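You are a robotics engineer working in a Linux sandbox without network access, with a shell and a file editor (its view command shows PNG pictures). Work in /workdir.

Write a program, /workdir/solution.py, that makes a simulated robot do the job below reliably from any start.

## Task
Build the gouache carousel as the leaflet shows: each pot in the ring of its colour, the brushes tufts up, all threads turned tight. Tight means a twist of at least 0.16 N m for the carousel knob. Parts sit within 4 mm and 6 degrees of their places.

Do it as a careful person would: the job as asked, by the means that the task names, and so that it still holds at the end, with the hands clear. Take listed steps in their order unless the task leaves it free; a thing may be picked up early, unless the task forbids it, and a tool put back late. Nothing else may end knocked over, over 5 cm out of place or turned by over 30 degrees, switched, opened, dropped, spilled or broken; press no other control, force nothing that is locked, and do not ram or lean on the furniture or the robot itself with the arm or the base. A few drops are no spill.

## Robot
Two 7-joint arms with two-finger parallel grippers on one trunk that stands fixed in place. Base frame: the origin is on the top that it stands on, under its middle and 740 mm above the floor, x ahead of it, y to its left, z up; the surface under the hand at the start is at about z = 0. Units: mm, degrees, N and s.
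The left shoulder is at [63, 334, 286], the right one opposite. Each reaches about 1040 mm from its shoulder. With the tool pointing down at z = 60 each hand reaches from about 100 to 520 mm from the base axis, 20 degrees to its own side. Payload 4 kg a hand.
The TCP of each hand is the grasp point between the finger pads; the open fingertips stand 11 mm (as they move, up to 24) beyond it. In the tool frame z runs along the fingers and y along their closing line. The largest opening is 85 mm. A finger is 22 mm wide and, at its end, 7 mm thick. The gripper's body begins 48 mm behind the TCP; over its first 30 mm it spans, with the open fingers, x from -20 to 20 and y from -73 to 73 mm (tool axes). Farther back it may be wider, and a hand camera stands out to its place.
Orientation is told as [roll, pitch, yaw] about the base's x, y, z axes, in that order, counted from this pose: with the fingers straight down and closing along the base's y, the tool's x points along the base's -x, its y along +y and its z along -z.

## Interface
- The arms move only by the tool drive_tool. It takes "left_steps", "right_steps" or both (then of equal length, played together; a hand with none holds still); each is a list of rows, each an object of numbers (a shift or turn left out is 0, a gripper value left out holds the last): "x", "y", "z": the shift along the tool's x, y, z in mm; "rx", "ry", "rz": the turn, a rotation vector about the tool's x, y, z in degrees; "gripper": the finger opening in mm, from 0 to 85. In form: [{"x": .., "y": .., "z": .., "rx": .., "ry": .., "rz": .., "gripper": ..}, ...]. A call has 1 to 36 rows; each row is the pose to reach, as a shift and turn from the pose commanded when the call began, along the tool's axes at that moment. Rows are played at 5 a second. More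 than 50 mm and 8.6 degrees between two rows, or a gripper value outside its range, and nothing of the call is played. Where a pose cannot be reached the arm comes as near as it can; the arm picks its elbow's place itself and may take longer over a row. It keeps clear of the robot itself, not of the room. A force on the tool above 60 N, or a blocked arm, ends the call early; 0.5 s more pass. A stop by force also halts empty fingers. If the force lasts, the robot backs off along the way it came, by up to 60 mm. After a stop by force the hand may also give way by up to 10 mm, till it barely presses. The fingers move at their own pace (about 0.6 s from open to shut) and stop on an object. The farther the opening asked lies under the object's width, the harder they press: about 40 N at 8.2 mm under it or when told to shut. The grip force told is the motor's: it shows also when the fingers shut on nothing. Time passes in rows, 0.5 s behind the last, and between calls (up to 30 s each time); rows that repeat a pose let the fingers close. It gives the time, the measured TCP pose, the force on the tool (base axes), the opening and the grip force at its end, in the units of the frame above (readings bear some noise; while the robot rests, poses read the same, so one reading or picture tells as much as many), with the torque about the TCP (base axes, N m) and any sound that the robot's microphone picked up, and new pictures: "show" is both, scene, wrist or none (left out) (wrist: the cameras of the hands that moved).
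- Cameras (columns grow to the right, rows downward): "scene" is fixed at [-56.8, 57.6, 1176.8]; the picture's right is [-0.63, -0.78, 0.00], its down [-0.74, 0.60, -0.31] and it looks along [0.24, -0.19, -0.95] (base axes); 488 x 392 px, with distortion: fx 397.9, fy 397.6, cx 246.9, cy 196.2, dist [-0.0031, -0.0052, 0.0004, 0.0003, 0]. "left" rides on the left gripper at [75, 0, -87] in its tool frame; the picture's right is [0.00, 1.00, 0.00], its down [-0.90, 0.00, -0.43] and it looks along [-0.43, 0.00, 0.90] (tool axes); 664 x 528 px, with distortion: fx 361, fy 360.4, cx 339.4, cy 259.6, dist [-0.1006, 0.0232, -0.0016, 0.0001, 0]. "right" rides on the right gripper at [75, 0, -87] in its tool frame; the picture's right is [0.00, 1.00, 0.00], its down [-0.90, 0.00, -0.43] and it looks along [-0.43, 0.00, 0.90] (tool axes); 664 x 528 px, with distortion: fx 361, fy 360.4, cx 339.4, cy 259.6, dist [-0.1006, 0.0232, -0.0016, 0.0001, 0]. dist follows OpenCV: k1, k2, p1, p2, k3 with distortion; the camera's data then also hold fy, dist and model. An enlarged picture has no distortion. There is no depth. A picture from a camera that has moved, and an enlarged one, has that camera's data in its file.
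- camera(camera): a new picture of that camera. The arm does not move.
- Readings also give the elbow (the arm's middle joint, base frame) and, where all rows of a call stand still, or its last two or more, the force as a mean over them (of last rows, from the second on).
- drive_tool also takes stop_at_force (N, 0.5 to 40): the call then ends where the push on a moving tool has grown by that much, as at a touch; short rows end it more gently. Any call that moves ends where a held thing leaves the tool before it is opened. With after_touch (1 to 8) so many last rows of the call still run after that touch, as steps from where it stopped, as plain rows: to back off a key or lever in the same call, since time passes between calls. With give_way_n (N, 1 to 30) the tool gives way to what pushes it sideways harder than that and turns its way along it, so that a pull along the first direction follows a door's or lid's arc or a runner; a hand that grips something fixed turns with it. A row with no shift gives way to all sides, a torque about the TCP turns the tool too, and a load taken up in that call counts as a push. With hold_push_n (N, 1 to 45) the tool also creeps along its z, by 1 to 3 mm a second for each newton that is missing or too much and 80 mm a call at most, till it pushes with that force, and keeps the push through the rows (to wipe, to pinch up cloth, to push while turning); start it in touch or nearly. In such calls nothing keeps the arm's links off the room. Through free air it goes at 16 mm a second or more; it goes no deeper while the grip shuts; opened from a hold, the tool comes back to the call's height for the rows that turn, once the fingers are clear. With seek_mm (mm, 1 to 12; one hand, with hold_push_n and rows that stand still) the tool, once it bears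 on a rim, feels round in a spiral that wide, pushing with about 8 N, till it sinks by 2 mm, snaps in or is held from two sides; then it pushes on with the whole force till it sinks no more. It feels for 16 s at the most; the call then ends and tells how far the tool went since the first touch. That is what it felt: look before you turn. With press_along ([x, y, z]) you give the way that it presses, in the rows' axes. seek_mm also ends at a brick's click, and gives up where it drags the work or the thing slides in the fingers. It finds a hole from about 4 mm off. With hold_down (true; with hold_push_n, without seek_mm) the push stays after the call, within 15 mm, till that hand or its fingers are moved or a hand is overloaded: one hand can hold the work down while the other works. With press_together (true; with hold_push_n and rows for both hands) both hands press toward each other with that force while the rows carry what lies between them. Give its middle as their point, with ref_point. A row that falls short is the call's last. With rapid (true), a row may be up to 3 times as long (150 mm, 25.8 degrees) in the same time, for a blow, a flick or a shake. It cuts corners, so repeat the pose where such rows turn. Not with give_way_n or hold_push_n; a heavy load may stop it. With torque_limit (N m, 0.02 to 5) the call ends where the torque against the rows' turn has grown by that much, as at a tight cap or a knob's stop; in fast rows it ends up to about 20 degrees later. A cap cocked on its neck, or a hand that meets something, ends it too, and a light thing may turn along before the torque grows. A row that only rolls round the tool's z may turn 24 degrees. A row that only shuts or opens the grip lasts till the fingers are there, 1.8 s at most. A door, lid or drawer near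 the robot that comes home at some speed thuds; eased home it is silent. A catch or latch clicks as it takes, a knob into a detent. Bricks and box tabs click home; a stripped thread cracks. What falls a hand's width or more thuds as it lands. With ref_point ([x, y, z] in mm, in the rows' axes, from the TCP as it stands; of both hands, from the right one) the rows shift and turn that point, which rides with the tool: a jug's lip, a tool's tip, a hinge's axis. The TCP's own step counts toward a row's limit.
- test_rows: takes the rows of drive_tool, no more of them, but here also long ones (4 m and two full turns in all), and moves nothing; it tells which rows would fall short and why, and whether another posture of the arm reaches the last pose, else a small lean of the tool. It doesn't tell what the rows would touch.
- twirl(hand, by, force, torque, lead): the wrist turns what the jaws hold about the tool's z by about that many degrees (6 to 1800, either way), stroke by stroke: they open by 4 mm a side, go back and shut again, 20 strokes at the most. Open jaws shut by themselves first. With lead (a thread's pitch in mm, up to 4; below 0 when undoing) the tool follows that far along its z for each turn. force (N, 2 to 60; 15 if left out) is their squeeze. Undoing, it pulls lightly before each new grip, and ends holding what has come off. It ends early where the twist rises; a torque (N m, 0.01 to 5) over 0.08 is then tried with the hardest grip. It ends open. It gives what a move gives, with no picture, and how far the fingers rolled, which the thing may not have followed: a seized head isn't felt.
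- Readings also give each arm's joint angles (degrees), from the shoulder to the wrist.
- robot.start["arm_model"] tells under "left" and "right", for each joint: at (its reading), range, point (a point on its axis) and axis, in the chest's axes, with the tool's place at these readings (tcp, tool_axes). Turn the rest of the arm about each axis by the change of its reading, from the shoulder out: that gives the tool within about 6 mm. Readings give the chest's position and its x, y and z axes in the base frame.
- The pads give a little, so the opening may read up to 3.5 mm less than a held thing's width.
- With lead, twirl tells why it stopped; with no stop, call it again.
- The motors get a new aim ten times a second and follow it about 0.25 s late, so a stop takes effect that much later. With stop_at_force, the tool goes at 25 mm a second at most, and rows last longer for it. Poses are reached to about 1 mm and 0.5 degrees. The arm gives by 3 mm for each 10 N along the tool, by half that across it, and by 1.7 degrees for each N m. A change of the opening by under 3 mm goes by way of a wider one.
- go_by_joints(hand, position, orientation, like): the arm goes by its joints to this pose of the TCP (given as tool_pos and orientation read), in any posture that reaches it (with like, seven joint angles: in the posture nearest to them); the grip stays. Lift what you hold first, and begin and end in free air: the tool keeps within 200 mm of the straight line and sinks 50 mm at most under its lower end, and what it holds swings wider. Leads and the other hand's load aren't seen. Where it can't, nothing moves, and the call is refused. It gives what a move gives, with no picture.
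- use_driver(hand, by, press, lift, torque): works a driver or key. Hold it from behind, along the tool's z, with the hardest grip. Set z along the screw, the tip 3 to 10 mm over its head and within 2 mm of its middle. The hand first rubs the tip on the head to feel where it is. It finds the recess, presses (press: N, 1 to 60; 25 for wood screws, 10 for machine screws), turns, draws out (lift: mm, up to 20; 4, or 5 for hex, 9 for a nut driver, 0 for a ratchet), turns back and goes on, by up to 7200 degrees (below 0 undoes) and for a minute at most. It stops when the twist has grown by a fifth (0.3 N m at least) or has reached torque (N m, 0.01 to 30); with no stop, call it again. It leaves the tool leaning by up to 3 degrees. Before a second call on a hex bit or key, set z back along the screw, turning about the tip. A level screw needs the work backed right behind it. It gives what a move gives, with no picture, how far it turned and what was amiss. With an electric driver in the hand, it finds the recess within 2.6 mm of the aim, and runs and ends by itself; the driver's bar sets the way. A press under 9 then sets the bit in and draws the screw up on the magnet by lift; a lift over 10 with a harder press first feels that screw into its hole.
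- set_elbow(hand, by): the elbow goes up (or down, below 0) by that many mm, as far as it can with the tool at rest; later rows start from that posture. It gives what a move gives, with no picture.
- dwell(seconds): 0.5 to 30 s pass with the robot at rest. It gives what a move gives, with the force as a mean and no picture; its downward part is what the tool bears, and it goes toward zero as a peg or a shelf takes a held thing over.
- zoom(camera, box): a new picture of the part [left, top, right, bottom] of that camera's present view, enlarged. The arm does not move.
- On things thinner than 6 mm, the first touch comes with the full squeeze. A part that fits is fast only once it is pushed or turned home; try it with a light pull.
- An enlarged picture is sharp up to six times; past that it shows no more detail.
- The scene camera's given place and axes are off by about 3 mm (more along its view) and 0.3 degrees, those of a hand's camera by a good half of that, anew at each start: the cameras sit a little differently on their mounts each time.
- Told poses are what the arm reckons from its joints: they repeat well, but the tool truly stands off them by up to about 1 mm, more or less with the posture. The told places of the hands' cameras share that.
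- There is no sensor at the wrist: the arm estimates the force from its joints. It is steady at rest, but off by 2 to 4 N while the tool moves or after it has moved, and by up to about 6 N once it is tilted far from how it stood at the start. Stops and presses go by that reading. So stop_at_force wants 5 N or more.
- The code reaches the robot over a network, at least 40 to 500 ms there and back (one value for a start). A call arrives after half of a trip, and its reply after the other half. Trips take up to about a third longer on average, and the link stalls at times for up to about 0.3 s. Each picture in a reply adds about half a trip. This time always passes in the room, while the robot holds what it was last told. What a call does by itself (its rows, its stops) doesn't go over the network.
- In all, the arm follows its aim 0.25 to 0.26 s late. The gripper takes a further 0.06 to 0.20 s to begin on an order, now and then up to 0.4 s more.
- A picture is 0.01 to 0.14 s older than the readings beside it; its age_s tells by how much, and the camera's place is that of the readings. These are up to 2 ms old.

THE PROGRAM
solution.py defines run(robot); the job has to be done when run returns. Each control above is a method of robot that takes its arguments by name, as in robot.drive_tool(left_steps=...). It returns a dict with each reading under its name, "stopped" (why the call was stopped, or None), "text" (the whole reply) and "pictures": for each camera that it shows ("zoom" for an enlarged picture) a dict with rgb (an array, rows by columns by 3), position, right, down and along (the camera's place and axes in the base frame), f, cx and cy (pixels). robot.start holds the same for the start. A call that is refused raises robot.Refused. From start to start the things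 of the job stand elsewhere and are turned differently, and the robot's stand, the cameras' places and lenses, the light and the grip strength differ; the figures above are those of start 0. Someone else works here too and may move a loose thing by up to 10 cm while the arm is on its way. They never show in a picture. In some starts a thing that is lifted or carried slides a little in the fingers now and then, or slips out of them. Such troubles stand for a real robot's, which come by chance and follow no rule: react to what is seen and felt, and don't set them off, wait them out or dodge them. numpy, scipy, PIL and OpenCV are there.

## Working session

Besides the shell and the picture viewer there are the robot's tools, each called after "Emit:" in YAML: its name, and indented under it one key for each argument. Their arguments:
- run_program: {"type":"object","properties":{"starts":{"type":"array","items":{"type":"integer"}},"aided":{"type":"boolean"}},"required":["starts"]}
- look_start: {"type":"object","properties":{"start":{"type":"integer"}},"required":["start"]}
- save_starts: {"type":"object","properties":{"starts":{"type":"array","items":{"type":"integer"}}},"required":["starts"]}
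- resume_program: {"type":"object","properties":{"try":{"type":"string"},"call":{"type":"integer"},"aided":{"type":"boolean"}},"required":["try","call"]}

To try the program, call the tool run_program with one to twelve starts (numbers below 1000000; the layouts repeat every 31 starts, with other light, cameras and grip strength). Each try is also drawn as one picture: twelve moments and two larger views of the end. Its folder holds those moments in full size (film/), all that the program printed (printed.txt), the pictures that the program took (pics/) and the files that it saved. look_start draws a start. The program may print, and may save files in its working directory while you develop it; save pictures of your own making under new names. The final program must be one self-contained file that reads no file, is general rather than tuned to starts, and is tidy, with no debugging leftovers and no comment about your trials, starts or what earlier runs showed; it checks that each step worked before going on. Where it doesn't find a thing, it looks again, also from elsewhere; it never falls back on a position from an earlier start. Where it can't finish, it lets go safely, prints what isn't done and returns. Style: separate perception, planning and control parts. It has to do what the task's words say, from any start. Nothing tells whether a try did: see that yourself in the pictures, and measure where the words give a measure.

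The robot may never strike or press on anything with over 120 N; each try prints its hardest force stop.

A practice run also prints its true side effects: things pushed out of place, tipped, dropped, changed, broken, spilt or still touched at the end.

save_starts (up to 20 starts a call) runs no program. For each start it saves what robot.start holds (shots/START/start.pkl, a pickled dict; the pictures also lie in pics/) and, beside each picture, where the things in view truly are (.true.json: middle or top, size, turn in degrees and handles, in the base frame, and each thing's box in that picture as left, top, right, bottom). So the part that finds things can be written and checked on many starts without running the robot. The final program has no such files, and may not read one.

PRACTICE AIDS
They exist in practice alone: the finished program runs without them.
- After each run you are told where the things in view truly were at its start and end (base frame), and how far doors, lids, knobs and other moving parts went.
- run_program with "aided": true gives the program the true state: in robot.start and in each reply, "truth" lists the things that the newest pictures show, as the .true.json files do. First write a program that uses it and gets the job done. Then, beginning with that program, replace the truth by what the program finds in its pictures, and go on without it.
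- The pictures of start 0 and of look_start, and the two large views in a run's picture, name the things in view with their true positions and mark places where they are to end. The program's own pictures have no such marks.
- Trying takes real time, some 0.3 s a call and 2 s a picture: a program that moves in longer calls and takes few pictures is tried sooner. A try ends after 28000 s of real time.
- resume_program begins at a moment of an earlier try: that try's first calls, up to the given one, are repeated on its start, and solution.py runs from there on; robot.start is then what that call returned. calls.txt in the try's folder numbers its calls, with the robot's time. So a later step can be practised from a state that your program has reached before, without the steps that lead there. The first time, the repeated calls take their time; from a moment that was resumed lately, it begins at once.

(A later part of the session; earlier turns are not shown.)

```bash
cd /workdir && ls && wc -l src/*.py && cat src/1_model.py
```

```text
__pycache__
dev
pics
runs
shots
solution.py
src
src_v1
start0
view
   334 src/1_model.py
   769 src/2_perception.py
   657 src/3_planning.py
   195 src/4_control.py
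   394 src/5_job.py
  2349 total
"""Builds the gouache carousel with two arms.

Parts of this file: model (what the parts and the robot look like), perception
(pictures to poses), planning (grasps, views and paths), control (moving a hand)
and the job itself. Lengths are in mm and angles in degrees unless a name says
otherwise.
"""
import contextlib
import copy
import functools
import itertools
import math
from collections import namedtuple

import cv2
import numpy as np
from scipy.spatial.transform import Rotation

# =============================================================================
# Model
# =============================================================================

X, Y, UP = np.eye(3)


class Trouble(Exception):
    """A step did not work out; it may be tried again after a new look."""


class Slipped(Trouble):
    """The held thing has left the fingers."""


class NoWay(Trouble):
    """No free pose or path was found."""


class Impasse(Trouble):
    """As things stand, it is of no use to try the step again."""


def unit(v):
    v = np.asarray(v, float)
    return v / np.maximum(np.linalg.norm(v, axis=-1, keepdims=True), 1e-9)


def heading(angle):
    a = np.radians(angle)
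    return np.stack([np.cos(a), np.sin(a), np.zeros_like(a)], -1)


def azimuth(v):
    return np.degrees(np.arctan2(v[..., 1], v[..., 0]))


def angle_between(a, b):
    return np.degrees(np.arccos(np.clip((unit(a) * unit(b)).sum(-1), -1, 1)))


def turn(axis, angle):
    """Rotation matrices about one axis, for one angle or for an array of them."""
    x, y, z = unit(axis)
    k = np.array([[0, -z, y], [z, 0, -x], [-y, x, 0]])
    a = np.radians(np.asarray(angle, float))[..., None, None]
    return np.eye(3) + np.sin(a) * k + (1 - np.cos(a)) * (k @ k)


def swing(a, b):
    """The least rotation that takes direction a to direction b."""
    axis = np.cross(a, b)
    if np.linalg.norm(axis) < 1e-9:
        axis = np.cross(a, [0.8, 0.6, 0.0])
    return turn(axis, angle_between(a, b))


class Pose:
    """A place and three axes (the columns of R); both may be stacks of poses."""

    def __init__(self, p, R=None):
        self.p = np.array(p, float)
        self.R = np.eye(3) if R is None else np.array(R, float)

    def __matmul__(self, other):
        return Pose(self.p + (self.R @ other.p[..., None])[..., 0], self.R @ other.R)

    def __getitem__(self, index):
        return Pose(self.p[index], self.R[index])

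    def inverse(self):
        back = np.swapaxes(self.R, -1, -2)
        return Pose(-(back @ self.p[..., None])[..., 0], back)

    def apply(self, points):
        points = np.asarray(points, float)
        if points.ndim == 1:
            return self.p + self.R @ points
        return self.p[..., None, :] + points @ np.swapaxes(self.R, -1, -2)

    def shifted(self, by):
        return Pose(self.p + by, self.R)

    def raised(self, by):
        return self.shifted(by * UP)

    @property
    def axis(self):
        return self.R[..., 2]


def tool_axes(yaw, tilt=0.0):
    """Fingers down with the camera towards yaw, then the tips leant to the camera's side."""
    return turn(UP, yaw) @ np.diag([1.0, -1.0, -1.0]) @ turn(Y, tilt)


# The parts. Each has its origin in the middle of its foot and z along its axis.
POT_RADIUS, POT_HEIGHT = 17.0, 40.0
CUP_RADIUS, CUP_HEIGHT = 21.0, 40.0
KNOB_RADIUS, KNOB_HEIGHT, THREAD_PITCH = 19.0, 36.0, 1.25
TIGHT_TWIST = 0.16
BEARING_RADIUS, BEARING_HEIGHT = 27.0, 10.0
BASE_RADIUS, BASE_HEIGHT, SPINDLE_SHOULDER, SPINDLE_TOP = 75.0, 14.0, 74.0, 86.0
WHEEL_RADIUS, WHEEL_FLOOR, HUB_RADIUS, HUB_HEIGHT = 130.0, 6.0, 20.0, 50.0
WHEEL_LEVEL = BASE_HEIGHT + BEARING_HEIGHT
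BRUSH_RADIUS, BRUSH_HANDLE, BRUSH_LENGTH = 4.5, 126.0, 180.0
RACK_PLATE, RACK_PITCH, BRUSH_ON_RACK = 4.0, 38.0, 16.0
LEAFLET_WIDTH, LEAFLET_DEPTH, LEAFLET_HEIGHT = 425.0, 144.0, 268.0
TABLE_LENGTH, TABLE_DEPTH = 1200.0, 810.0

# The wheel's seats in its own frame: middle, outer radius and height of the rim.
RING_COLOURS = ("scarlet", "orange", "gold", "lemon", "white", "black",
                "umber", "green", "turquoise", "cobalt", "violet", "rose")
SEATS = {colour: (106.0 * heading(30.0 * i), 21.5, 19.0) for i, colour in enumerate(RING_COLOURS)}
SEATS.update({f"cup ring {i}": (52.0 * heading(a), 25.5, 16.0) for i, a in enumerate((215.0, 325.0))})
SEATS.update({f"tube {i}": (58.0 * heading(a), 9.0, 42.0) for i, a in enumerate((90.0, 50.0, 130.0))})
CUP_SEATS = [name for name in SEATS if name.startswith("cup")]
TUBES = [name for name in SEATS if name.startswith("tube")]
# The seats on the spindle, each with its height over the table.
SPINDLE_SEATS = {"on the base": BASE_HEIGHT, "on the bearing": WHEEL_LEVEL, "on the thread": SPINDLE_SHOULDER}
POT_ORDER = ("scarlet", "orange", "gold", "lemon", "turquoise", "cobalt",
             "violet", "rose", "white", "black", "umber", "green")

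# Solids as cylinders along the part's z: (x, y, radius, from, to).
SOLIDS = {
    "pot": [(0, 0, POT_RADIUS, 0, POT_HEIGHT)],
    "cup": [(0, 0, CUP_RADIUS, 0, CUP_HEIGHT)],
    "knob": [(0, 0, KNOB_RADIUS, 0, KNOB_HEIGHT)],
    "bearing": [(0, 0, BEARING_RADIUS, 0, BEARING_HEIGHT)],
    "base": [(0, 0, BASE_RADIUS, 0, BASE_HEIGHT), (0, 0, 6.0, 0, SPINDLE_TOP)],
    "wheel": [(0, 0, WHEEL_RADIUS, 0, WHEEL_FLOOR), (0, 0, HUB_RADIUS, 0, HUB_HEIGHT)]
    + [(at[0], at[1], radius, 0, rim) for at, radius, rim in SEATS.values()],
    "brush": [(0, 0, BRUSH_RADIUS, 0, BRUSH_LENGTH)],
    "rack": [(x, y, 6.5, 0, 19.0) for x in (26.0, 126.0) for y in range(-45, 46, 6)],
}

# Edges that a picture can show. Circles are (x, y, radius, z, sort); the sort tells from
# where one is seen sharply. Walls are (radius, z, radius, z) and show as two side lines.
CIRCLES = {
    "pot": [(0, 0, 16.8, 39.5, "top"), (0, 0, 16.9, 29, "band"), (0, 0, 16.2, 10.5, "band"), (0, 0, 16.1, 2.3, "band"),
            (0, 0, 15.7, 0.3, "sole")],
    "cup": [(0, 0, 21, 40, "rim"), (0, 0, 19, 40, "mouth"), (0, 0, 20.8, 0.5, "foot")],
    "knob": [(0, 0, 18.5, 32, "top"), (0, 0, 18.5, 18, "foot"), (0, 0, 12.3, 0, "sole"), (0, 0, 14.5, 36, "crown")],
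    "bearing": [(0, 0, 27.1, 10, "rim"), (0, 0, 27.1, 0, "foot"), (0, 0, 6.4, 8.5, "mouth")],
    "base": [(0, 0, 74.8, 12, "top"), (0, 0, 74.8, 0, "foot")],
    "wheel": [(0, 0, HUB_RADIUS, HUB_HEIGHT, "rim")]
    + [(at[0], at[1], radius, rim, "top") for at, radius, rim in SEATS.values()]
    + [(at[0], at[1], radius, WHEEL_FLOOR, "band") for at, radius, rim in SEATS.values()]
    + [(*SEATS[name][0][:2], 16.7, 17.5, "mouth") for name in RING_COLOURS]
    + [(*SEATS[name][0][:2], 21.6, 14.2, "mouth") for name in CUP_SEATS],
    "brush": [(0, 0, 3.0, 0.3, "foot"), (0, 0, 4.45, BRUSH_HANDLE, "band"), (0, 0, 3.7, 152, "band")],
}
WALLS = {
    "pot": [(17, 30, 17, 39), (16.2, 3, 16.2, 24)],
    "cup": [(21, 2, 21, 38)],
    "knob": [(18.5, 19, 18.5, 31), (12.2, 1, 12.2, 8)],
    "brush": [(3, 0.5, 4.2, 2.5), (4.45, 4, 4.45, 124), (3.8, 153, 4.4, 159), (4.4, 161, 3.1, 169), (3, 170, 0.8, 179)],
}

# Skins as shapes turned round (x, y): rows of radius, z and the paint from there on (None for the part's own).
SKINS = {
    "pot": [(0, 0, [(0, 0, "white"), (16, 0, "white"), (16.2, 2.3, None), (16.2, 10.5, "white"), (16.2, 29, None),
                    (17, 29, None), (17, 40, None), (0, 40, None)])],
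    "cup": [(0, 0, [(0, 0, "glaze"), (21, 0, "glaze"), (21, 40, "glaze"), (19, 40, None), (0, 40, None)])],
    "knob": [(0, 0, [(0, 0, None), (12.2, 0, None), (12.2, 18, None), (18.5, 18, None), (18.5, 32, None),
                     (14.5, 36, None), (0, 36, None)])],
    "bearing": [(0, 0, [(6.4, 0, None), (27, 0, None), (27, 10, None), (6.4, 10, None)])],
    "base": [(0, 0, [(75, 0, None), (75, 14, None), (6, 14, None)]),
             (0, 0, [(6, 14, "steel"), (6, SPINDLE_TOP, "steel"), (0, SPINDLE_TOP, None)])],
    "wheel": [(0, 0, [(WHEEL_RADIUS, 0, None), (WHEEL_RADIUS, WHEEL_FLOOR, None), (HUB_RADIUS, WHEEL_FLOOR, None)]),
              (0, 0, [(HUB_RADIUS, WHEEL_FLOOR, "beech"), (HUB_RADIUS, HUB_HEIGHT, "beech"), (7, HUB_HEIGHT, None)])]
    + [(at[0], at[1], [(r, z, name if name in RING_COLOURS else "beech") for r, z in
                       ((radius, WHEEL_FLOOR), (radius, rim), (radius - 4.5, rim), (radius - 4.5, WHEEL_FLOOR))])
       for name, (at, radius, rim) in SEATS.items()],
    "brush": [(0, 0, [(4.5, 0, None), (4.5, BRUSH_HANDLE, "steel"), (3.7, 152, "umber"), (4.4, 160, "umber"), (1, 179, None)])],
    "rack": [(x, y, [(32, RACK_PLATE, "white"), (0, RACK_PLATE, None)]) for x in (26, 76, 126) for y in (-25, 25)],
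}

# Colours without glare, in a light in which the table looks like WOOD.
WOOD = np.array([160.0, 130.0, 92.0])
PAINTS = {
    "scarlet": (186, 42, 40), "orange": (212, 96, 42), "gold": (184, 136, 44), "lemon": (210, 188, 42),
    "white": (216, 205, 192), "black": (42, 42, 42), "umber": (100, 62, 42), "green": (48, 130, 52),
    "turquoise": (36, 140, 138), "cobalt": (44, 64, 152), "violet": (104, 50, 132), "rose": (210, 104, 132),
    "knob": (152, 42, 38), "cup": (40, 56, 62), "bearing": (190, 175, 144), "base": (44, 44, 46),
    "brush": (36, 84, 66), "wheel": (104, 106, 108), "glaze": (124, 156, 168), "steel": (170, 164, 152),
    "beech": (190, 155, 110), "wood": tuple(WOOD),
}
PAINT_NAMES = list(PAINTS)
Skin = namedtuple("Skin", "points normals areas paints shapes")


@functools.lru_cache(maxsize=None)
def skin(kind, paint, step):
    """Points about a step apart on a part, each with its normal, its area, its paint and the number of its shape."""
    rings = []
    for shape, (x, y, rows) in enumerate(SKINS[kind]):
        for (r0, z0, name), (r1, z1, _) in zip(rows, rows[1:]):
            length = math.hypot(r1 - r0, z1 - z0)
            count = max(1, round(length / step))
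            for share in (np.arange(count) + 0.5) / count:
                radius = r0 + share * (r1 - r0)
                around = max(6, round(2 * math.pi * radius / step))
                out = heading((np.arange(around) + 0.38 * len(rings)) * 360.0 / around)
                rings.append(([x, y, z0 + share * (z1 - z0)] + radius * out, ((z1 - z0) * out + (r0 - r1) * UP) / length,
                              np.full(around, 2 * math.pi * radius * length / count / around),
                              np.full(around, PAINT_NAMES.index(name or paint)), np.full(around, shape)))
    return Skin(*(np.concatenate(column) for column in zip(*rings)))


class Thing:
    """One part: its pose (None while it is unknown or in a hand) and, once built in, its seat."""

    def __init__(self, kind, name=None, seats=(), paint=None, pose=None):
        self.kind, self.name, self.seats, self.paint = kind, name or kind, seats, paint or kind
        self.pose = pose
        self.seat = None
        self.last_seen = None

    def at(self, pose):
        """A stand-in for this part at another pose."""
        return Thing(self.kind, self.name, self.seats, self.paint, pose)

    def lose(self):
        if self.pose is not None:
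            self.last_seen, self.pose, self.seat = self.middle, None, None

    @property
    def lost(self):
        """Whether it has gone from where it was seen, and so may now lie in any way."""
        return self.pose is None and self.last_seen is not None

    @property
    def radius(self):
        return SOLIDS[self.kind][0][2]

    @property
    def height(self):
        return max(solid[4] for solid in SOLIDS[self.kind])

    @property
    def middle(self):
        return self.pose.apply([0, 0, self.height / 2])

    @property
    def upright(self):
        return self.pose.axis[2] > 0.94

    @property
    def standing(self):
        """Whether it stands squarely on the table."""
        return self.pose.axis[2] > 0.9999 and abs(self.pose.p[2]) < 0.1

    @property
    def lowest(self):
        """The height of its lowest point."""
        x, y, radius, low, high = SOLIDS[self.kind][0]
        return self.pose.apply([[x, y, low], [x, y, high]])[:, 2].min() - radius * math.hypot(*self.pose.axis[:2])

    def squared(self):
        """A stand-in turned about its middle till it stands or lies squarely."""
        axis = turn(UP, azimuth(self.pose.axis)) @ turn(Y, 90 * round(angle_between(self.pose.axis, UP) / 90)) @ UP
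        return self.at(Pose(self.middle - self.height / 2 * axis, swing(self.pose.axis, axis) @ self.pose.R))

    def balls(self):
        """Balls (x, y, z, radius) in the part's frame that together stand for its skin."""
        out = []
        for x, y, radius, low, high in SOLIDS[self.kind]:
            size = min(radius, (high - low) / 2, 8.0)
            count = max(1, min(24, int((radius - size) * 2 * math.pi / 12)))
            for z in np.linspace(low + size, high - size, max(1, int((high - low) / 12))):
                for offset in (radius - size) * heading(np.arange(count) * 360.0 / count):
                    out.append((x + offset[0], y + offset[1], z, size))
        return np.array(out)


# The hand, in the tool's frame.
CAMERA_SLANT = 25.5
CAMERA_MOUNT = Pose([75.0, 0.0, -87.0], turn(Y, -CAMERA_SLANT) @ turn(UP, 90))
FULL_OPENING, FINGER_WIDTH = 85.0, 22.0


def placed(balls, pose):
    """Balls (x, y, z, radius) taken from a pose's own frame to the outer one."""
    return np.column_stack([pose.apply(balls[:, :3]), balls[:, 3]])


def finger_reach(opening):
    """How far the fingertips stand beyond the TCP at this opening."""
    return math.sqrt(57.15 ** 2 - (opening / 2 - 5.2) ** 2) - 32.3


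def hand_balls(opening):
    """Balls (x, y, z, radius) that together stand for the hand at this opening."""
    tip, half = finger_reach(opening), opening / 2
    out = []
    for side in (-1, 1):
        out += [(x, side * (half + 3.5), tip - z, 3.5)
                for x in (-7.5, 0, 7.5) for z in (3.5, 10, 17, 25, 34)]
        out += [(x, side * (half + y), tip - 1.5, 1.5) for x in (-9.5, 9.5) for y in (1.5, 5.5)]
        out += [(x, side * (half + 10), tip - z, 4.2) for x in (-4, 4) for z in (10, 17, 25, 34)]
        knuckle = np.array([half + 27, tip - 51])
        crank = np.array([56.5 + opening * 0.085, -62 - opening * 0.26])
        for x in (-7, 7):
            out += [(x, side * (half + y), tip - 47, 8) for y in (9, 19)]
            out += [(x, side * y, z, 8) for y, z in np.linspace(knuckle, crank, 5)]
        for y, z in np.linspace([half + 9, tip - 53], [13, -72], 3):
            out += [(x, side * y, z, 7.5) for x in (-12, 12)]
        out += [(0, side * 8, -67, 20), (0, side * 24, -82, 20)]
        out += [(x, side * 14, -53, 6) for x in (-14, 14)]
        out += [(-42, side * 7, z, 15) for z in (-94, -108)]
        out += [(82, side * 4, -98, 20), (60, side * 28, -150, 21)]
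    out += [(50, 0, -114, 10), (60, 0, -150, 21)]
    out += [(x, y, -108, 12) for x, y, _ in 27 * heading(np.arange(8) * 45.0)]
    out += [(0, 0, -z, 40) for z in range(135, 290, 30)]
    return np.array(out, float)
```

```bash
cd /workdir && cat src/3_planning.py
```

```text
# =============================================================================
# Planning
# =============================================================================


class Kinematics:
    """One arm's joints. Planned postures keep the elbow up, with the third joint at zero."""

    def __init__(self, start, side):
        model = start["arm_model"][side]
        chest = Pose(start["chest position"], np.array(start["chest axes"]).T)
        self.limits = np.array(model["range"], float)
        self.points = chest.apply(model["point"])
        self.axes = unit(np.array(model["axis"]) @ chest.R.T)
        self.tool = chest @ Pose(model["tcp"], np.array(model["tool_axes"]).T)
        self.tool, self.points, self.axes = self.forward(-np.array(model["at"]))
        self.signs = np.sign(self.axes.sum(1))
        self.shoulder = np.append(self.points[0, :2], self.points[1, 2])
        self.upper, self.fore, self.wrist = np.diff([*self.points[[1, 3, 5], 2], self.tool.p[2]])

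    def forward(self, joints):
        """The tool's pose and each joint's place and axis, for a stack of postures."""
        joints = np.asarray(joints, float)
        stack = joints.shape[:-1]
        frame = Pose(np.zeros(stack + (3,)), np.broadcast_to(np.eye(3), stack + (3, 3)))
        points, axes = [], []
        for i, (point, axis) in enumerate(zip(self.points, self.axes)):
            points.append(frame.apply(point))
            axes.append(frame.R @ axis)
            R = turn(axis, joints[..., i])
            frame = frame @ Pose(point - R @ point, R)
        return frame @ self.tool, np.stack(points, -2), np.stack(axes, -2)

    def inverse(self, pose):
        """Postures for a stack of poses, and the degrees that each has to spare."""
        reach = pose.p - self.wrist * pose.axis - self.shoulder
        span = np.linalg.norm(reach, axis=-1)
        cosine = (span ** 2 - self.upper ** 2 - self.fore ** 2) / (2 * self.upper * self.fore)
        bend = np.arccos(np.clip(cosine, -1, 1))
        lean = np.degrees(np.arctan2(np.hypot(reach[..., 0], reach[..., 1]), reach[..., 2])
                          - np.arctan2(self.fore * np.sin(bend), self.upper + self.fore * np.cos(bend)))
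        swivel, bend = azimuth(reach), np.degrees(bend)
        forearm = turn(UP, swivel) @ turn(Y, lean + bend)
        rest = np.swapaxes(forearm, -1, -2) @ pose.R @ self.tool.R.T
        pitch = np.degrees(np.arccos(np.clip(rest[..., 2, 2], -1, 1)))
        roll = np.degrees(np.arctan2(rest[..., 2, 1], -rest[..., 2, 0]))
        joints = self.signs * np.stack([swivel, lean, 0 * lean, bend, azimuth(rest[..., 2]), pitch, roll], -1)
        spare = np.minimum(joints - self.limits[:, 0], self.limits[:, 1] - joints)
        spare = np.minimum((spare - [40, 10, 0, 0, 20, 0, 5]).min(-1), np.minimum(pitch - 12, bend - 18))
        return joints, spare

    def link_balls(self, points):
        """Balls along the upper arm and the forearm, from the joints' places."""
        shoulder, elbow, wrist = (points[..., i, None, :] for i in (1, 3, 5))
        upper = shoulder + np.linspace(0.4, 1, 6)[:, None] * (elbow - shoulder)
        fore = elbow + np.linspace(0.2, 1, 6)[:, None] * (wrist - elbow)
        return np.concatenate([upper, fore], -2), np.array([50] * 5 + [58] + [46] * 5 + [50], float)


def capsule_distance(points, capsules):
    """The distance of points to the nearest capsule (rows of two ends and a radius)."""
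    if not len(capsules):
        return np.full(points.shape[:-1], np.inf)
    capsules = np.asarray(capsules, float)
    start, along = capsules[:, :3], capsules[:, 3:6] - capsules[:, :3]
    length2 = np.maximum((along ** 2).sum(1), 1e-6)
    ahead = points @ along.T - (start * along).sum(1)
    share = np.clip(ahead / length2, 0, 1)
    square = (points ** 2).sum(-1)[..., None] - 2 * points @ start.T + (start ** 2).sum(1)
    return (np.sqrt(np.maximum(square - 2 * share * ahead + share ** 2 * length2, 0)) - capsules[:, 6]).min(-1)


def cylinder_distance(points, cylinders):
    """The distance of points to the nearest standing cylinder (rows of x, y, radius, top)."""
    if not len(cylinders):
        return np.full(points.shape[:-1], np.inf)
    cylinders = np.asarray(cylinders, float)
    out = np.hypot(points[..., :1] - cylinders[:, 0], points[..., 1:2] - cylinders[:, 1]) - cylinders[:, 2]
    over = points[..., 2:] - cylinders[:, 3]
    return (np.hypot(np.maximum(out, 0), np.maximum(over, 0)) + np.minimum(np.maximum(out, over), 0)).min(-1)


def capsule_balls(capsules):
    """Balls (x, y, z, radius) strung along capsules."""
    return np.array([(*at, c[6]) for c in np.asarray(capsules, float)
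                     for at in np.linspace(c[:3], c[3:6], 2 + int(2 * np.linalg.norm(c[3:6] - c[:3]) / c[6]))])


class Room:
    """All that a hand can run into: table, walls, leaflet, parts and the robot itself."""

    MAST = [(0, 0, 0, 0, 0, 40, 52), (-115, 0, 98, 52, 0, 98, 34),
            (-5, 0, 105, -165, 0, 760, 27), (-120, -40, 830, -120, 40, 830, 90)]
    FURNITURE_GAP, ROBOT_GAP, ARM_GAP = 12.0, 6.0, 12.0

    def __init__(self, hands, world):
        self.hands, self.world = hands, world
        # Until the walls and the leaflet have been seen, they are taken to be close.
        self.far_wall = max(680.0, max(hand.pose.p[0] for hand in hands) + 120)
        self.left_wall = max(470.0, max(hand.pose.p[1] for hand in hands) + 120)
        self.leaflet = None
        self.fixed = list(self.MAST)
        for x, y, z in (hand.arm.shoulder for hand in hands):
            self.fixed += [(x, y, 0, x, y, 140, 48), (x, y, 210, x, y, z, 58)]

    def arm_capsules(self, hand, joints=None):
        """The moving links of an arm, with its gripper."""
        tool, points, _ = hand.arm.forward(hand.joints if joints is None else joints)
        spread = hand.opening / 2 + 7
        parts = [([0, 0, -300], [0, 0, -120], 42), ([0, -45, -65], [0, 45, -65], 32),
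                 ([-42, 0, -100], [80, 0, -100], 24), ([60, -28, -150], [60, 28, -150], 22)]
        parts += [([0, side * spread, -35], [0, side * spread, 12], 14) for side in (-1, 1)]
        if hand.load is not None:
            thing, hold = hand.load
            parts.append((hold.p, hold.apply(thing.height * UP), thing.radius))
        return [(*points[1], *points[3], 54), (*points[3], *points[5], 48)] + [
            (*tool.apply(a), *tool.apply(b), radius) for a, b, radius in parts]

    def leaflet_balls(self):
        if self.leaflet is None:
            return np.zeros((0, 4))
        front, right, left = self.leaflet
        return np.array([(front + share * LEAFLET_DEPTH + 8, y, share * LEAFLET_HEIGHT - 4, 20)
                         for share in np.linspace(0.06, 0.96, 12) for y in np.linspace(right + 25, left - 25, 17)])

    def blockers(self, hand):
        """Balls for all that can hide the table from a hand's camera, apart from the parts."""
        own = hand_balls(hand.opening)
        own = own[(own[:, 2] > -100) & (own[:, 0] < 45)] + [0, 0, 0, 1.5]
        capsules = self.fixed + self.arm_capsules(hand.partner) + self.arm_capsules(hand)[:1]
        return np.vstack([placed(own, hand.pose), capsule_balls(capsules), self.leaflet_balls()])

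    def leaflet_distance(self, points):
        if self.leaflet is None:
            return np.full(points.shape[:-1], np.inf)
        front, right, left = self.leaflet
        face = unit([-LEAFLET_HEIGHT, 0, LEAFLET_DEPTH])
        return np.maximum.reduce([(points - front * X) @ face, points[..., 2] - LEAFLET_HEIGHT,
                                  right - points[..., 1], points[..., 1] - left])

    def furniture_distance(self, points):
        return np.minimum.reduce([self.far_wall - points[..., 0], self.left_wall - points[..., 1],
                                  self.leaflet_distance(points)])

    def part_solids(self, skip=()):
        """The parts as standing cylinders and, where they lie, as capsules."""
        cylinders, capsules = [], []
        for thing in self.world.known():
            if thing in skip:
                continue
            for x, y, radius, low, high in SOLIDS[thing.kind]:
                foot, top = thing.pose.apply([[x, y, low], [x, y, high]])
                if abs(thing.pose.axis[2]) > 0.99:
                    cylinders.append((top[0], top[1], radius, max(top[2], foot[2])))
                else:
                    inset = min(0.5 * radius, (high - low) / 2) * thing.pose.axis
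                    capsules.append((*(foot + inset), *(top - inset), 1.1 * radius))
        return np.reshape(cylinders, (-1, 4)), np.reshape(capsules, (-1, 7))

    def part_distance(self, points, skip=()):
        cylinders, capsules = self.part_solids(skip)
        out = np.full(points.shape[:-1], 200.0)
        low = points[..., 2] < max(cylinders[:, 3].max(initial=0), capsules[:, [2, 5]].max(initial=0)) + 110
        out[low] = np.minimum(cylinder_distance(points[low], cylinders), capsule_distance(points[low], capsules))
        return out

    def body(self, hand, joints, opening, load):
        """Centres and radii of the balls of an arm and its load, for a stack of postures."""
        tool, points, _ = hand.arm.forward(joints)
        balls = hand_balls(opening)
        if load is not None:
            balls = np.vstack([placed(load[0].balls(), load[1]), balls])
        links, link_radii = hand.arm.link_balls(points)
        return np.concatenate([tool.apply(balls[:, :3]), links], -2), np.concatenate([balls[:, 3], link_radii])

    def clearance(self, hand, joints, opening, load=None, skip=(), alone=False, reaching=False):
        """The least gap round the arm for a stack of postures; load is (thing, pose in the hand).

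        Alone, the other arm is taken to make way. Reaching, the fingers may come down to the table."""
        centres, radii = self.body(hand, joints, opening, load)
        gaps = [self.furniture_distance(centres) - self.FURNITURE_GAP, self.part_distance(centres, skip),
                capsule_distance(centres, self.fixed) - self.ROBOT_GAP,
                centres[..., 2] + (np.where(radii < 5, 20, -3) if reaching else 0)]
        shoulder = hand.partner.arm.shoulder
        other = [(*shoulder, *(shoulder + 170 * UP), 60)] if alone else self.arm_capsules(hand.partner)
        gaps.append(capsule_distance(centres, other) - self.ARM_GAP)
        return (np.minimum.reduce(gaps) - radii).min(-1)

    def in_sight(self, hand, eyes, targets):
        """Whether neither the robot nor the leaflet stands between each eye and its target."""
        share = np.linspace(0.05, 0.95, 19)[:, None]
        points = eyes[..., None, :] + share * (targets - eyes)[..., None, :]
        gap = np.minimum(self.leaflet_distance(points), capsule_distance(points, self.fixed))
        return (gap - 24 * share[:, 0]).min(-1) > 0


class Paths:
    """Chooses postures, paths and viewpoints in a room."""

    TRAVEL_GAP = 12.0

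    def __init__(self, room):
        self.room = room

    def rate(self, hand, stages, opening, reserve=3.0, **how):
        """For stacks of poses that the tool passes in turn: the last postures and the least gaps.

        The gap is minus infinity where a joint would have less than the reserve (degrees) to spare."""
        joints, spare = (np.array(a) for a in zip(*(hand.arm.inverse(poses) for poses in stages)))
        steady = np.abs(np.diff(joints, axis=0)).max((0, 2), initial=0) < 45
        usable = np.flatnonzero((spare.min(0) > reserve) & steady)
        gap = np.full(joints.shape[1], -np.inf)
        gap[usable] = np.inf
        for stage in joints:
            usable = usable[gap[usable] > 0]
            for chunk in np.array_split(usable, len(usable) // 60 + 1) if len(usable) else ():
                gap[chunk] = np.minimum(gap[chunk], self.room.clearance(hand, stage[chunk], opening, **how))
        return joints[-1], gap

    def route(self, hand, goal, alone=False, attempts=1000):
        """Postures that lead the arm to the goal posture by free straight joint moves."""
        def gaps(postures):
            return self.room.clearance(hand, np.asarray(postures), hand.opening, hand.load, alone=alone)

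        start = hand.joints
        start_gap, goal_gap = gaps([start, goal])
        if goal_gap < 0:
            raise NoWay("the goal is not free")

        def free(a, b):
            postures = np.linspace(a, b, 3 + int(np.abs(b - a).max() / 2.0))
            need = np.full(len(postures), self.TRAVEL_GAP)
            for end, gap in ((start, start_gap), (goal, goal_gap)):
                need = np.minimum(need, gap - 1 + 0.5 * np.maximum(np.abs(postures - end).max(1) - 4, 0))
            return all((gaps(postures[part]) >= need[part]).all() for part in (np.s_[::5], np.s_[:]))

        def lifted(posture, rise):
            joints, spare = hand.arm.inverse(hand.arm.forward(posture)[0].raised(rise))
            return joints if spare > 1 and np.abs(joints - posture).max() < 70 else posture

        def routes():
            yield from self.detours(hand, goal)
            yield [goal]
            for rise in (25, 50, 90, 150, 230):
                first, last = lifted(start, rise), lifted(goal, rise)
                yield [lifted((start + goal) / 2, rise), goal]
                yield [first, goal]
                yield [last, goal]
                yield [first, last, goal]
            random = np.random.default_rng(0)
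            for attempt in range(attempts):
                rise = random.choice([40, 90, 160])
                spread = np.array([25, 15, 0, 20, 25, 25, 50]) * min(0.4 + attempt / 300, 1.6)
                via = start + random.uniform(0.2, 0.8) * (goal - start) + random.normal(0, 1, 7) * spread
                via, spare = hand.arm.inverse(hand.arm.forward(via)[0])
                if spare > 3 and gaps([via])[0] > self.TRAVEL_GAP:
                    yield [via, goal]
                    yield [lifted(start, rise), via, lifted(goal, rise), goal]

        for route in routes():
            legs = [(a, b) for a, b in zip([start] + route, route) if b is goal or np.abs(b - a).max() > 0.5]
            if all(free(a, b) for a, b in legs):
                return [posture for a, b in legs for posture in self.hops(hand, a, b)]
        raise NoWay("no free path")

    def detours(self, hand, goal):
        """Routes on which a load goes round the carousel rather than over it, and stays over the table."""
        world = self.room.world
        if hand.load is None or world.wheel.seat is None:
            return
        middle = Thing(hand.load[0].kind, pose=hand.load[1]).middle
        start, end = hand.arm.forward([hand.joints, goal])[0].apply(middle)
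        centre, wide = world.wheel.pose.p, WHEEL_RADIUS + 40.0
        begins, ends = (azimuth(point - centre) for point in (start, end))
        first, last = (np.hypot(*(point - centre)[:2]) for point in (start, end))
        if min(first, last) < 20 or max(first, last) < WHEEL_RADIUS:
            return
        shorter = (ends - begins + 180) % 360 - 180
< truncated lines 279-408 >
...)

    def mouth(self, thing, seat):
        """How high above its goal a part can first touch its seat."""
        if seat is None:
            return 6.0
        if seat in SEATS:
            return SEATS[seat][2] - WHEEL_FLOOR
        return SPINDLE_TOP - self.goal(thing, seat).p[2]

    def goal(self, thing, seat):
        """Where a part is let go; the bearing ring slides the last bit, since the spindle would meet the palm."""
        return self.world.seat_pose(seat).raised(6.0 if thing.kind == "bearing" else 0.0)

    def hold(self, thing, grip):
        """The part's pose in the hand."""
        axes = tool_axes(0.0, grip.lean).T
        at = np.array([grip.off, 0, finger_reach(self.width(thing)) - grip.back])
        return Pose(at - grip.station * axes[:, 2], axes)

    def grips(self, thing, goal, seat):
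        """The grips in which the part keeps clear of the hand's body, cheapest first."""
        ideal = 15 * round((angle_between(thing.pose.axis, UP) + angle_between(goal.axis, UP)) / 30)
        leans = {sign * (ideal + more) for sign in (-1, 1) for more in range(-48, 49, 12) if abs(ideal + more) <= 180}
        if thing.kind == "wheel" or seat == "on the thread":
            ideal, leans = 0, [0]
        elif thing.kind == "brush" and seat is not None:
            ideal, leans = 60, [-65, -55, -45, 52, 60, 70, 80, 90]
        stations = self.STATIONS[thing.kind][:1 if thing.standing or seat == "on the thread" else 3 if seat else None]
        body = hand_balls(self.width(thing))
        body, balls = body[body[:, 3] > 5], thing.balls()
        out = []
        for lean, (rank, station), (cost, off, back) in itertools.product(
                leans, enumerate(stations), [(0, 0, 18)] if thing.kind == "wheel" else self.BITES):
            grip = Grip(cost + 0.6 * abs(abs(lean) - ideal) + 6 * rank, lean, station, off, back)
            held = placed(balls, self.hold(thing, grip))
            if (np.linalg.norm(held[:, None, :3] - body[:, :3], axis=2) - held[:, 3:] - body[:, 3]).min() > 3:
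                out.append(grip)
        return sorted(out)

    @staticmethod
    def frames(pose):
        """The frames of a round part at this pose, turned in steps about its axis."""
        level = np.cross(UP, pose.axis)
        closing = unit(level) if np.linalg.norm(level) > 0.2 else pose.R[:, 1]
        axes = np.column_stack([np.cross(closing, pose.axis), closing, pose.axis]) @ turn(UP, np.arange(0, 360, 10.0))
        return Pose(np.tile(pose.p, (len(axes), 1)), axes)

    @staticmethod
    def working_poses(tools, seat):
        """The poses that the tool takes at a seat: it rolls with the knob, and draws back from a brush."""
        if seat == "on the thread":
            return [tools @ Pose(0 * UP, turn(UP, roll)) for roll in (160, 120, 80, 40, 0)]
        return [tools.shifted(-45 * tools.axis), tools] if seat in TUBES else [tools]

    def reaches(self, hand, thing, pose, hold, seat=None, picking=False):
        """The tool's poses for the part at this pose, with the cost and opening of each that is free."""
        tools = self.frames(pose) @ hold.inverse()
        width, hover = self.width(thing), self.hover_rise(thing, seat)
        racked = self.world.rack.pose is not None and np.linalg.norm(pose.p - self.world.rack.pose.p) < 60
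        costs, openings = np.full(len(tools.p), np.inf), np.zeros(len(tools.p))
        stages = [backed(tools, rise) for rise in ((0, self.NEAR_RISE, 70, self.LOOK_RISE) if picking else (0, hover / 2, hover))]
        stages[:1] = self.working_poses(tools, seat)
        slope = np.abs(tools.R[:, 2, 1])
        for margin, extra in ((13, 0), (8, 8), (5, 20)) if picking else ((16 if seat == "on the thread" else 7, 0),):
            corners = tools.apply([(x * FINGER_WIDTH / 2, y * ((width + margin) / 2 + 7), finger_reach(width))
                                   for x in (-1, 1) for y in (-1, 1)])
            tried = np.flatnonzero((corners[..., 2].min(1) > 1.0 + racked * (RACK_PLATE + 0.5))
                                   & (tools.axis[:, 2] < 0.05) & (slope < (0.66 if picking else 0.1)))
            if not len(tried) or costs.min() < 25:
                continue
            joints, gap = self.paths.rate(hand, [stage[tried] for stage in stages], width + margin,
                                          skip=(thing,), alone=True, reaching=True)
            roll = 0.2 * np.abs(joints[:, 6] - 75) if seat == "on the thread" else 0.05 * np.abs(joints[:, 6])
            cost = (extra + 4 * np.maximum(7 - gap, 0) + 0.5 * np.maximum(18 - gap, 0) + 40 * slope[tried]
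                    + roll + 0.03 * np.abs(joints - hand.joints).max(1))
            better = (gap > 1.2) & (cost < costs[tried])
            costs[tried[better]], openings[tried[better]] = cost[better], width + margin
        free = np.isfinite(costs)
        return tools[free], costs[free], openings[free]

    def picker(self, thing):
        """A function of hand and grip that gives the ways to pick the thing up as it lies now, and remembers them."""
        pose = thing.pose
        return functools.lru_cache(maxsize=None)(
            lambda hand, grip: self.reaches(hand, thing, pose, self.hold(thing, grip), picking=True))

    def plan(self, thing, goal, seat, picker=None):
        """The cheapest single transfer to the goal pose, or None."""
        picker, options = picker or self.picker(thing), []
        for grip in self.grips(thing, goal, seat):
            if options and grip.cost + 8 > min(option.cost for option in options):
                break
            for hand in self.room.hands:
                picks, pick_costs, openings = picker(hand, grip)
                if not len(pick_costs):
                    continue
                places, place_costs, _ = self.reaches(hand, thing, goal, self.hold(thing, grip), seat)
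                if not len(place_costs):
                    continue
                rolls = [hand.arm.inverse(tools)[0][:, 6] for tools in (picks, places)]
                costs = grip.cost + pick_costs[:, None] + place_costs + 0.04 * np.abs(rolls[0][:, None] - rolls[1])
                for old in self.failed:
                    if old.hand is hand and np.linalg.norm(old.pick.p - thing.middle) < 100:
                        alike = Rotation.from_matrix(picks.R @ old.pick.R.T).magnitude() < 0.6
                        costs += (12 + 25 * alike)[:, None]
                if thing.kind == "wheel":
                    turned = azimuth(places.R[:, :, 1]) - azimuth(picks.R[:, :, 1])[:, None]
                    costs += 0.15 * angle_between(heading(azimuth(thing.pose.R[:, 0]) + turned), X)
                i, j = np.unravel_index(costs.argmin(), costs.shape)
                options.append(Transfer(costs[i, j], hand, thing, picks[i], openings[i], places[j], goal, seat))
        return min(options, key=lambda option: option.cost, default=None)

    def passable(self, transfer, attempts=60):
        """Whether paths are readily found for the empty hand to the part and for the part to its goal."""
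        hand, thing = copy.copy(transfer.hand), transfer.thing
        above, hover = (hand.arm.inverse(pose)[0] for pose in (
            backed(transfer.pick, self.LOOK_RISE), transfer.place.raised(self.hover_rise(thing, transfer.seat))))
        try:
            hand.opening = transfer.opening
            self.paths.route(hand, above, True, attempts)
            hand.joints, hand.opening, hand.load = above, self.width(thing), (thing, self.expected_hold(thing, transfer.pick))
            with supposing({thing: None}):
                self.paths.route(hand, hover, True, attempts)
        except NoWay:
            return False
        return True

    def choose(self, things):
        """The best transfer of one of the things to a free seat, or else one that prepares for it."""
        seats = self.world.free_seats(things[0])[:1 if things[0].kind == "brush" else None]
        in_the_way = self.under_wheel() if things[0].kind == "wheel" else []
        for thing in in_the_way:
            transfer = self.plan_aside(thing)
            if transfer is not None:
                return transfer
        if in_the_way or not seats:
            raise NoWay(f"the place for the {things[0].name} is not free")
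        for attempts in (30, 30, 60, 60, 200, 200):
            options = [self.plan(thing, self.goal(thing, seat), seat) for thing in things for seat in seats]
            best = min((option for option in options if option is not None), key=lambda option: option.cost, default=None)
            if best is None:
                break
            if self.passable(best, attempts):
                return best
            self.failed.append(best)
        for prepare, thing in itertools.product((self.plan_aside, self.plan_room), things):
            transfer = prepare(thing, seats[0])
            if transfer is not None:
                return transfer
        raise NoWay(f"there is no way to bring the {things[0].name} to its place")

    def follow(self, transfer, pick, before):
        """The pick pose after a new look at the thing, which was thought to be at the pose before."""
        hand, thing = transfer.hand, transfer.thing
        moved = Pose(thing.pose.p, swing(before.axis, thing.pose.axis)) @ Pose(-before.p) @ pick
        if np.linalg.norm(moved.p - pick.p) > 15 or angle_between(before.axis, thing.pose.axis) > 8:
            raise Trouble(f"the {thing.name} has moved")
        stages = [backed(moved, rise)[None] for rise in (self.NEAR_RISE, 0)]
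        if self.paths.rate(hand, stages, transfer.opening, 0.0, skip=(thing,), alone=True, reaching=True)[1][0] < 0.01:
            raise Trouble(f"there is no room for the fingers round the {thing.name}")
        return moved

    @staticmethod
    def expected_hold(thing, tool):
        """The part's pose in the hand once the fingers have shut on it and drawn it to their middle."""
        hold = tool.inverse() @ thing.pose
        across = unit(np.cross(Y, hold.axis))
        axes = np.column_stack([across, Y, np.cross(across, Y)])
        if thing.kind == "wheel":
            axes = swing(hold.axis, axes[:, 2]) @ hold.R
        along = hold.axis @ -hold.p
        return Pose((hold.p + along * hold.axis) * [1, 0, 1] - along * axes[:, 2], axes)

    def placement(self, hand, goal, seat, near):
        """The tool's pose, like the one given, that brings the held thing to the goal, and the opening to let go."""
        thing, hold = hand.load
        now = near @ hold
        tools, costs, releases = self.reaches(hand, thing, Pose(goal.p, swing(now.axis, goal.axis) @ now.R), hold, seat)
        if not len(costs):
            raise NoWay(f"there is no room to put the {thing.name} down")
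        turns = np.degrees(Rotation.from_matrix(tools.R @ near.R.T).magnitude())
        best = (costs + np.minimum(turns, 10 + 0.2 * turns)).argmin()
        return tools[best], releases[best]

    def under_wheel(self):
        """The things that stand where the wheel is to go."""
        world = self.world
        return [thing for thing in world.known(but=world.wheel)
                if thing.seat is None and thing not in (world.base, world.rack)
                and (np.linalg.norm(placed(thing.balls(), thing.pose)[:, :2] - world.base.pose.p[:2], axis=1)
                     - thing.balls()[:, 3]).min() < WHEEL_RADIUS + 6]

    def free_spots(self, thing, near):
        """Places on the table, out of everything's way and in easy reach, best first."""
        spots = Sheet((160, -650), (600, 700), 25.0).points.reshape(-1, 3).astype(float)
        size = thing.height / 2 + 10 if thing.kind == "brush" else thing.radius + 8
        gap = np.minimum.reduce([
            self.room.part_distance(spots + 3 * UP, (thing,)), self.room.furniture_distance(spots) - 50,
            capsule_distance(spots, self.room.fixed) - 40,
            np.linalg.norm(spots - self.world.base.pose.p, axis=1) - WHEEL_RADIUS - 10]) - size
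        reach = np.min([np.abs(np.hypot(*(spots - hand.arm.shoulder)[:, :2].T) - 420) for hand in self.room.hands], 0)
        far = np.linalg.norm((spots - near)[:, :2], axis=1)
        cost = far + 8 * np.maximum(35 - gap, 0) + 3 * np.maximum(reach - 100, 0)
        chosen = []
        for i in np.argsort(cost):
            if gap[i] > 10 and far[i] > 70 and self.world.on_table(spots[i], size + 50) and all(
                    np.linalg.norm(spots[i] - other) > 90 for other in chosen):
                chosen.append(spots[i])
        return chosen

    def resting_poses(self, thing, near):
        """Poses on free places of the table in which the part can be put down: upright ones, then lying ones."""
        spots = self.free_spots(thing, near)
        upright = [Pose(spot) for spot in spots[:12] if thing.kind != "brush"]
        lying = [Pose(spot + thing.radius * UP - thing.height / 2 * axis, swing(UP, axis))
                 for spot in spots[:6] for axis in heading(np.arange(0, 360, 60.0)) if thing.kind not in ("wheel", "bearing")]
        return upright + lying

    def plan_aside(self, thing, seat=None):
        """A transfer to a free place on the table, from which there is a way on to the seat if one is given."""
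        picker = self.picker(thing)
        for rest in self.resting_poses(thing, thing.middle):
            transfer = self.plan(thing, rest, None, picker)
            if transfer is None or not self.passable(transfer):
                continue
            with supposing({thing: rest}):
                if seat is None or self.plan(thing, self.goal(thing, seat), seat) is not None or (
                        not thing.upright and thing.kind != "brush" and self.plan(thing, Pose(thing.middle * [1, 1, 0]), None)):
                    return transfer
        return None

    def plan_room(self, thing, seat):
        """A transfer that takes away one of the neighbours that keep the fingers from the thing."""
        world = self.world
        spots = placed(thing.balls(), thing.pose)[:, :3]
        gaps = {other: np.linalg.norm(spots - other.middle, axis=1).min() for other in world.known(but=thing)
                if other.kind in ("pot", "cup", "brush") or other.kind in ("knob", "bearing") and other.seat is None}
        near = sorted((other for other in gaps if gaps[other] < 110), key=lambda other: gaps[other] + 20 * bool(other.seat))[:5]
        for count in (1, 2, 3, len(near)):
            for group in itertools.combinations(near, count):
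                with supposing(dict.fromkeys(group)):
                    picker = self.picker(thing)
                    helps = any(len(picker(hand, grip)[1]) for grip in self.grips(thing, thing.pose, None)[:60]
                                for hand in self.room.hands)
                for other in group if helps else ():
                    transfer = self.plan_aside(other)
                    if transfer is not None:
                        return transfer
        return None
```

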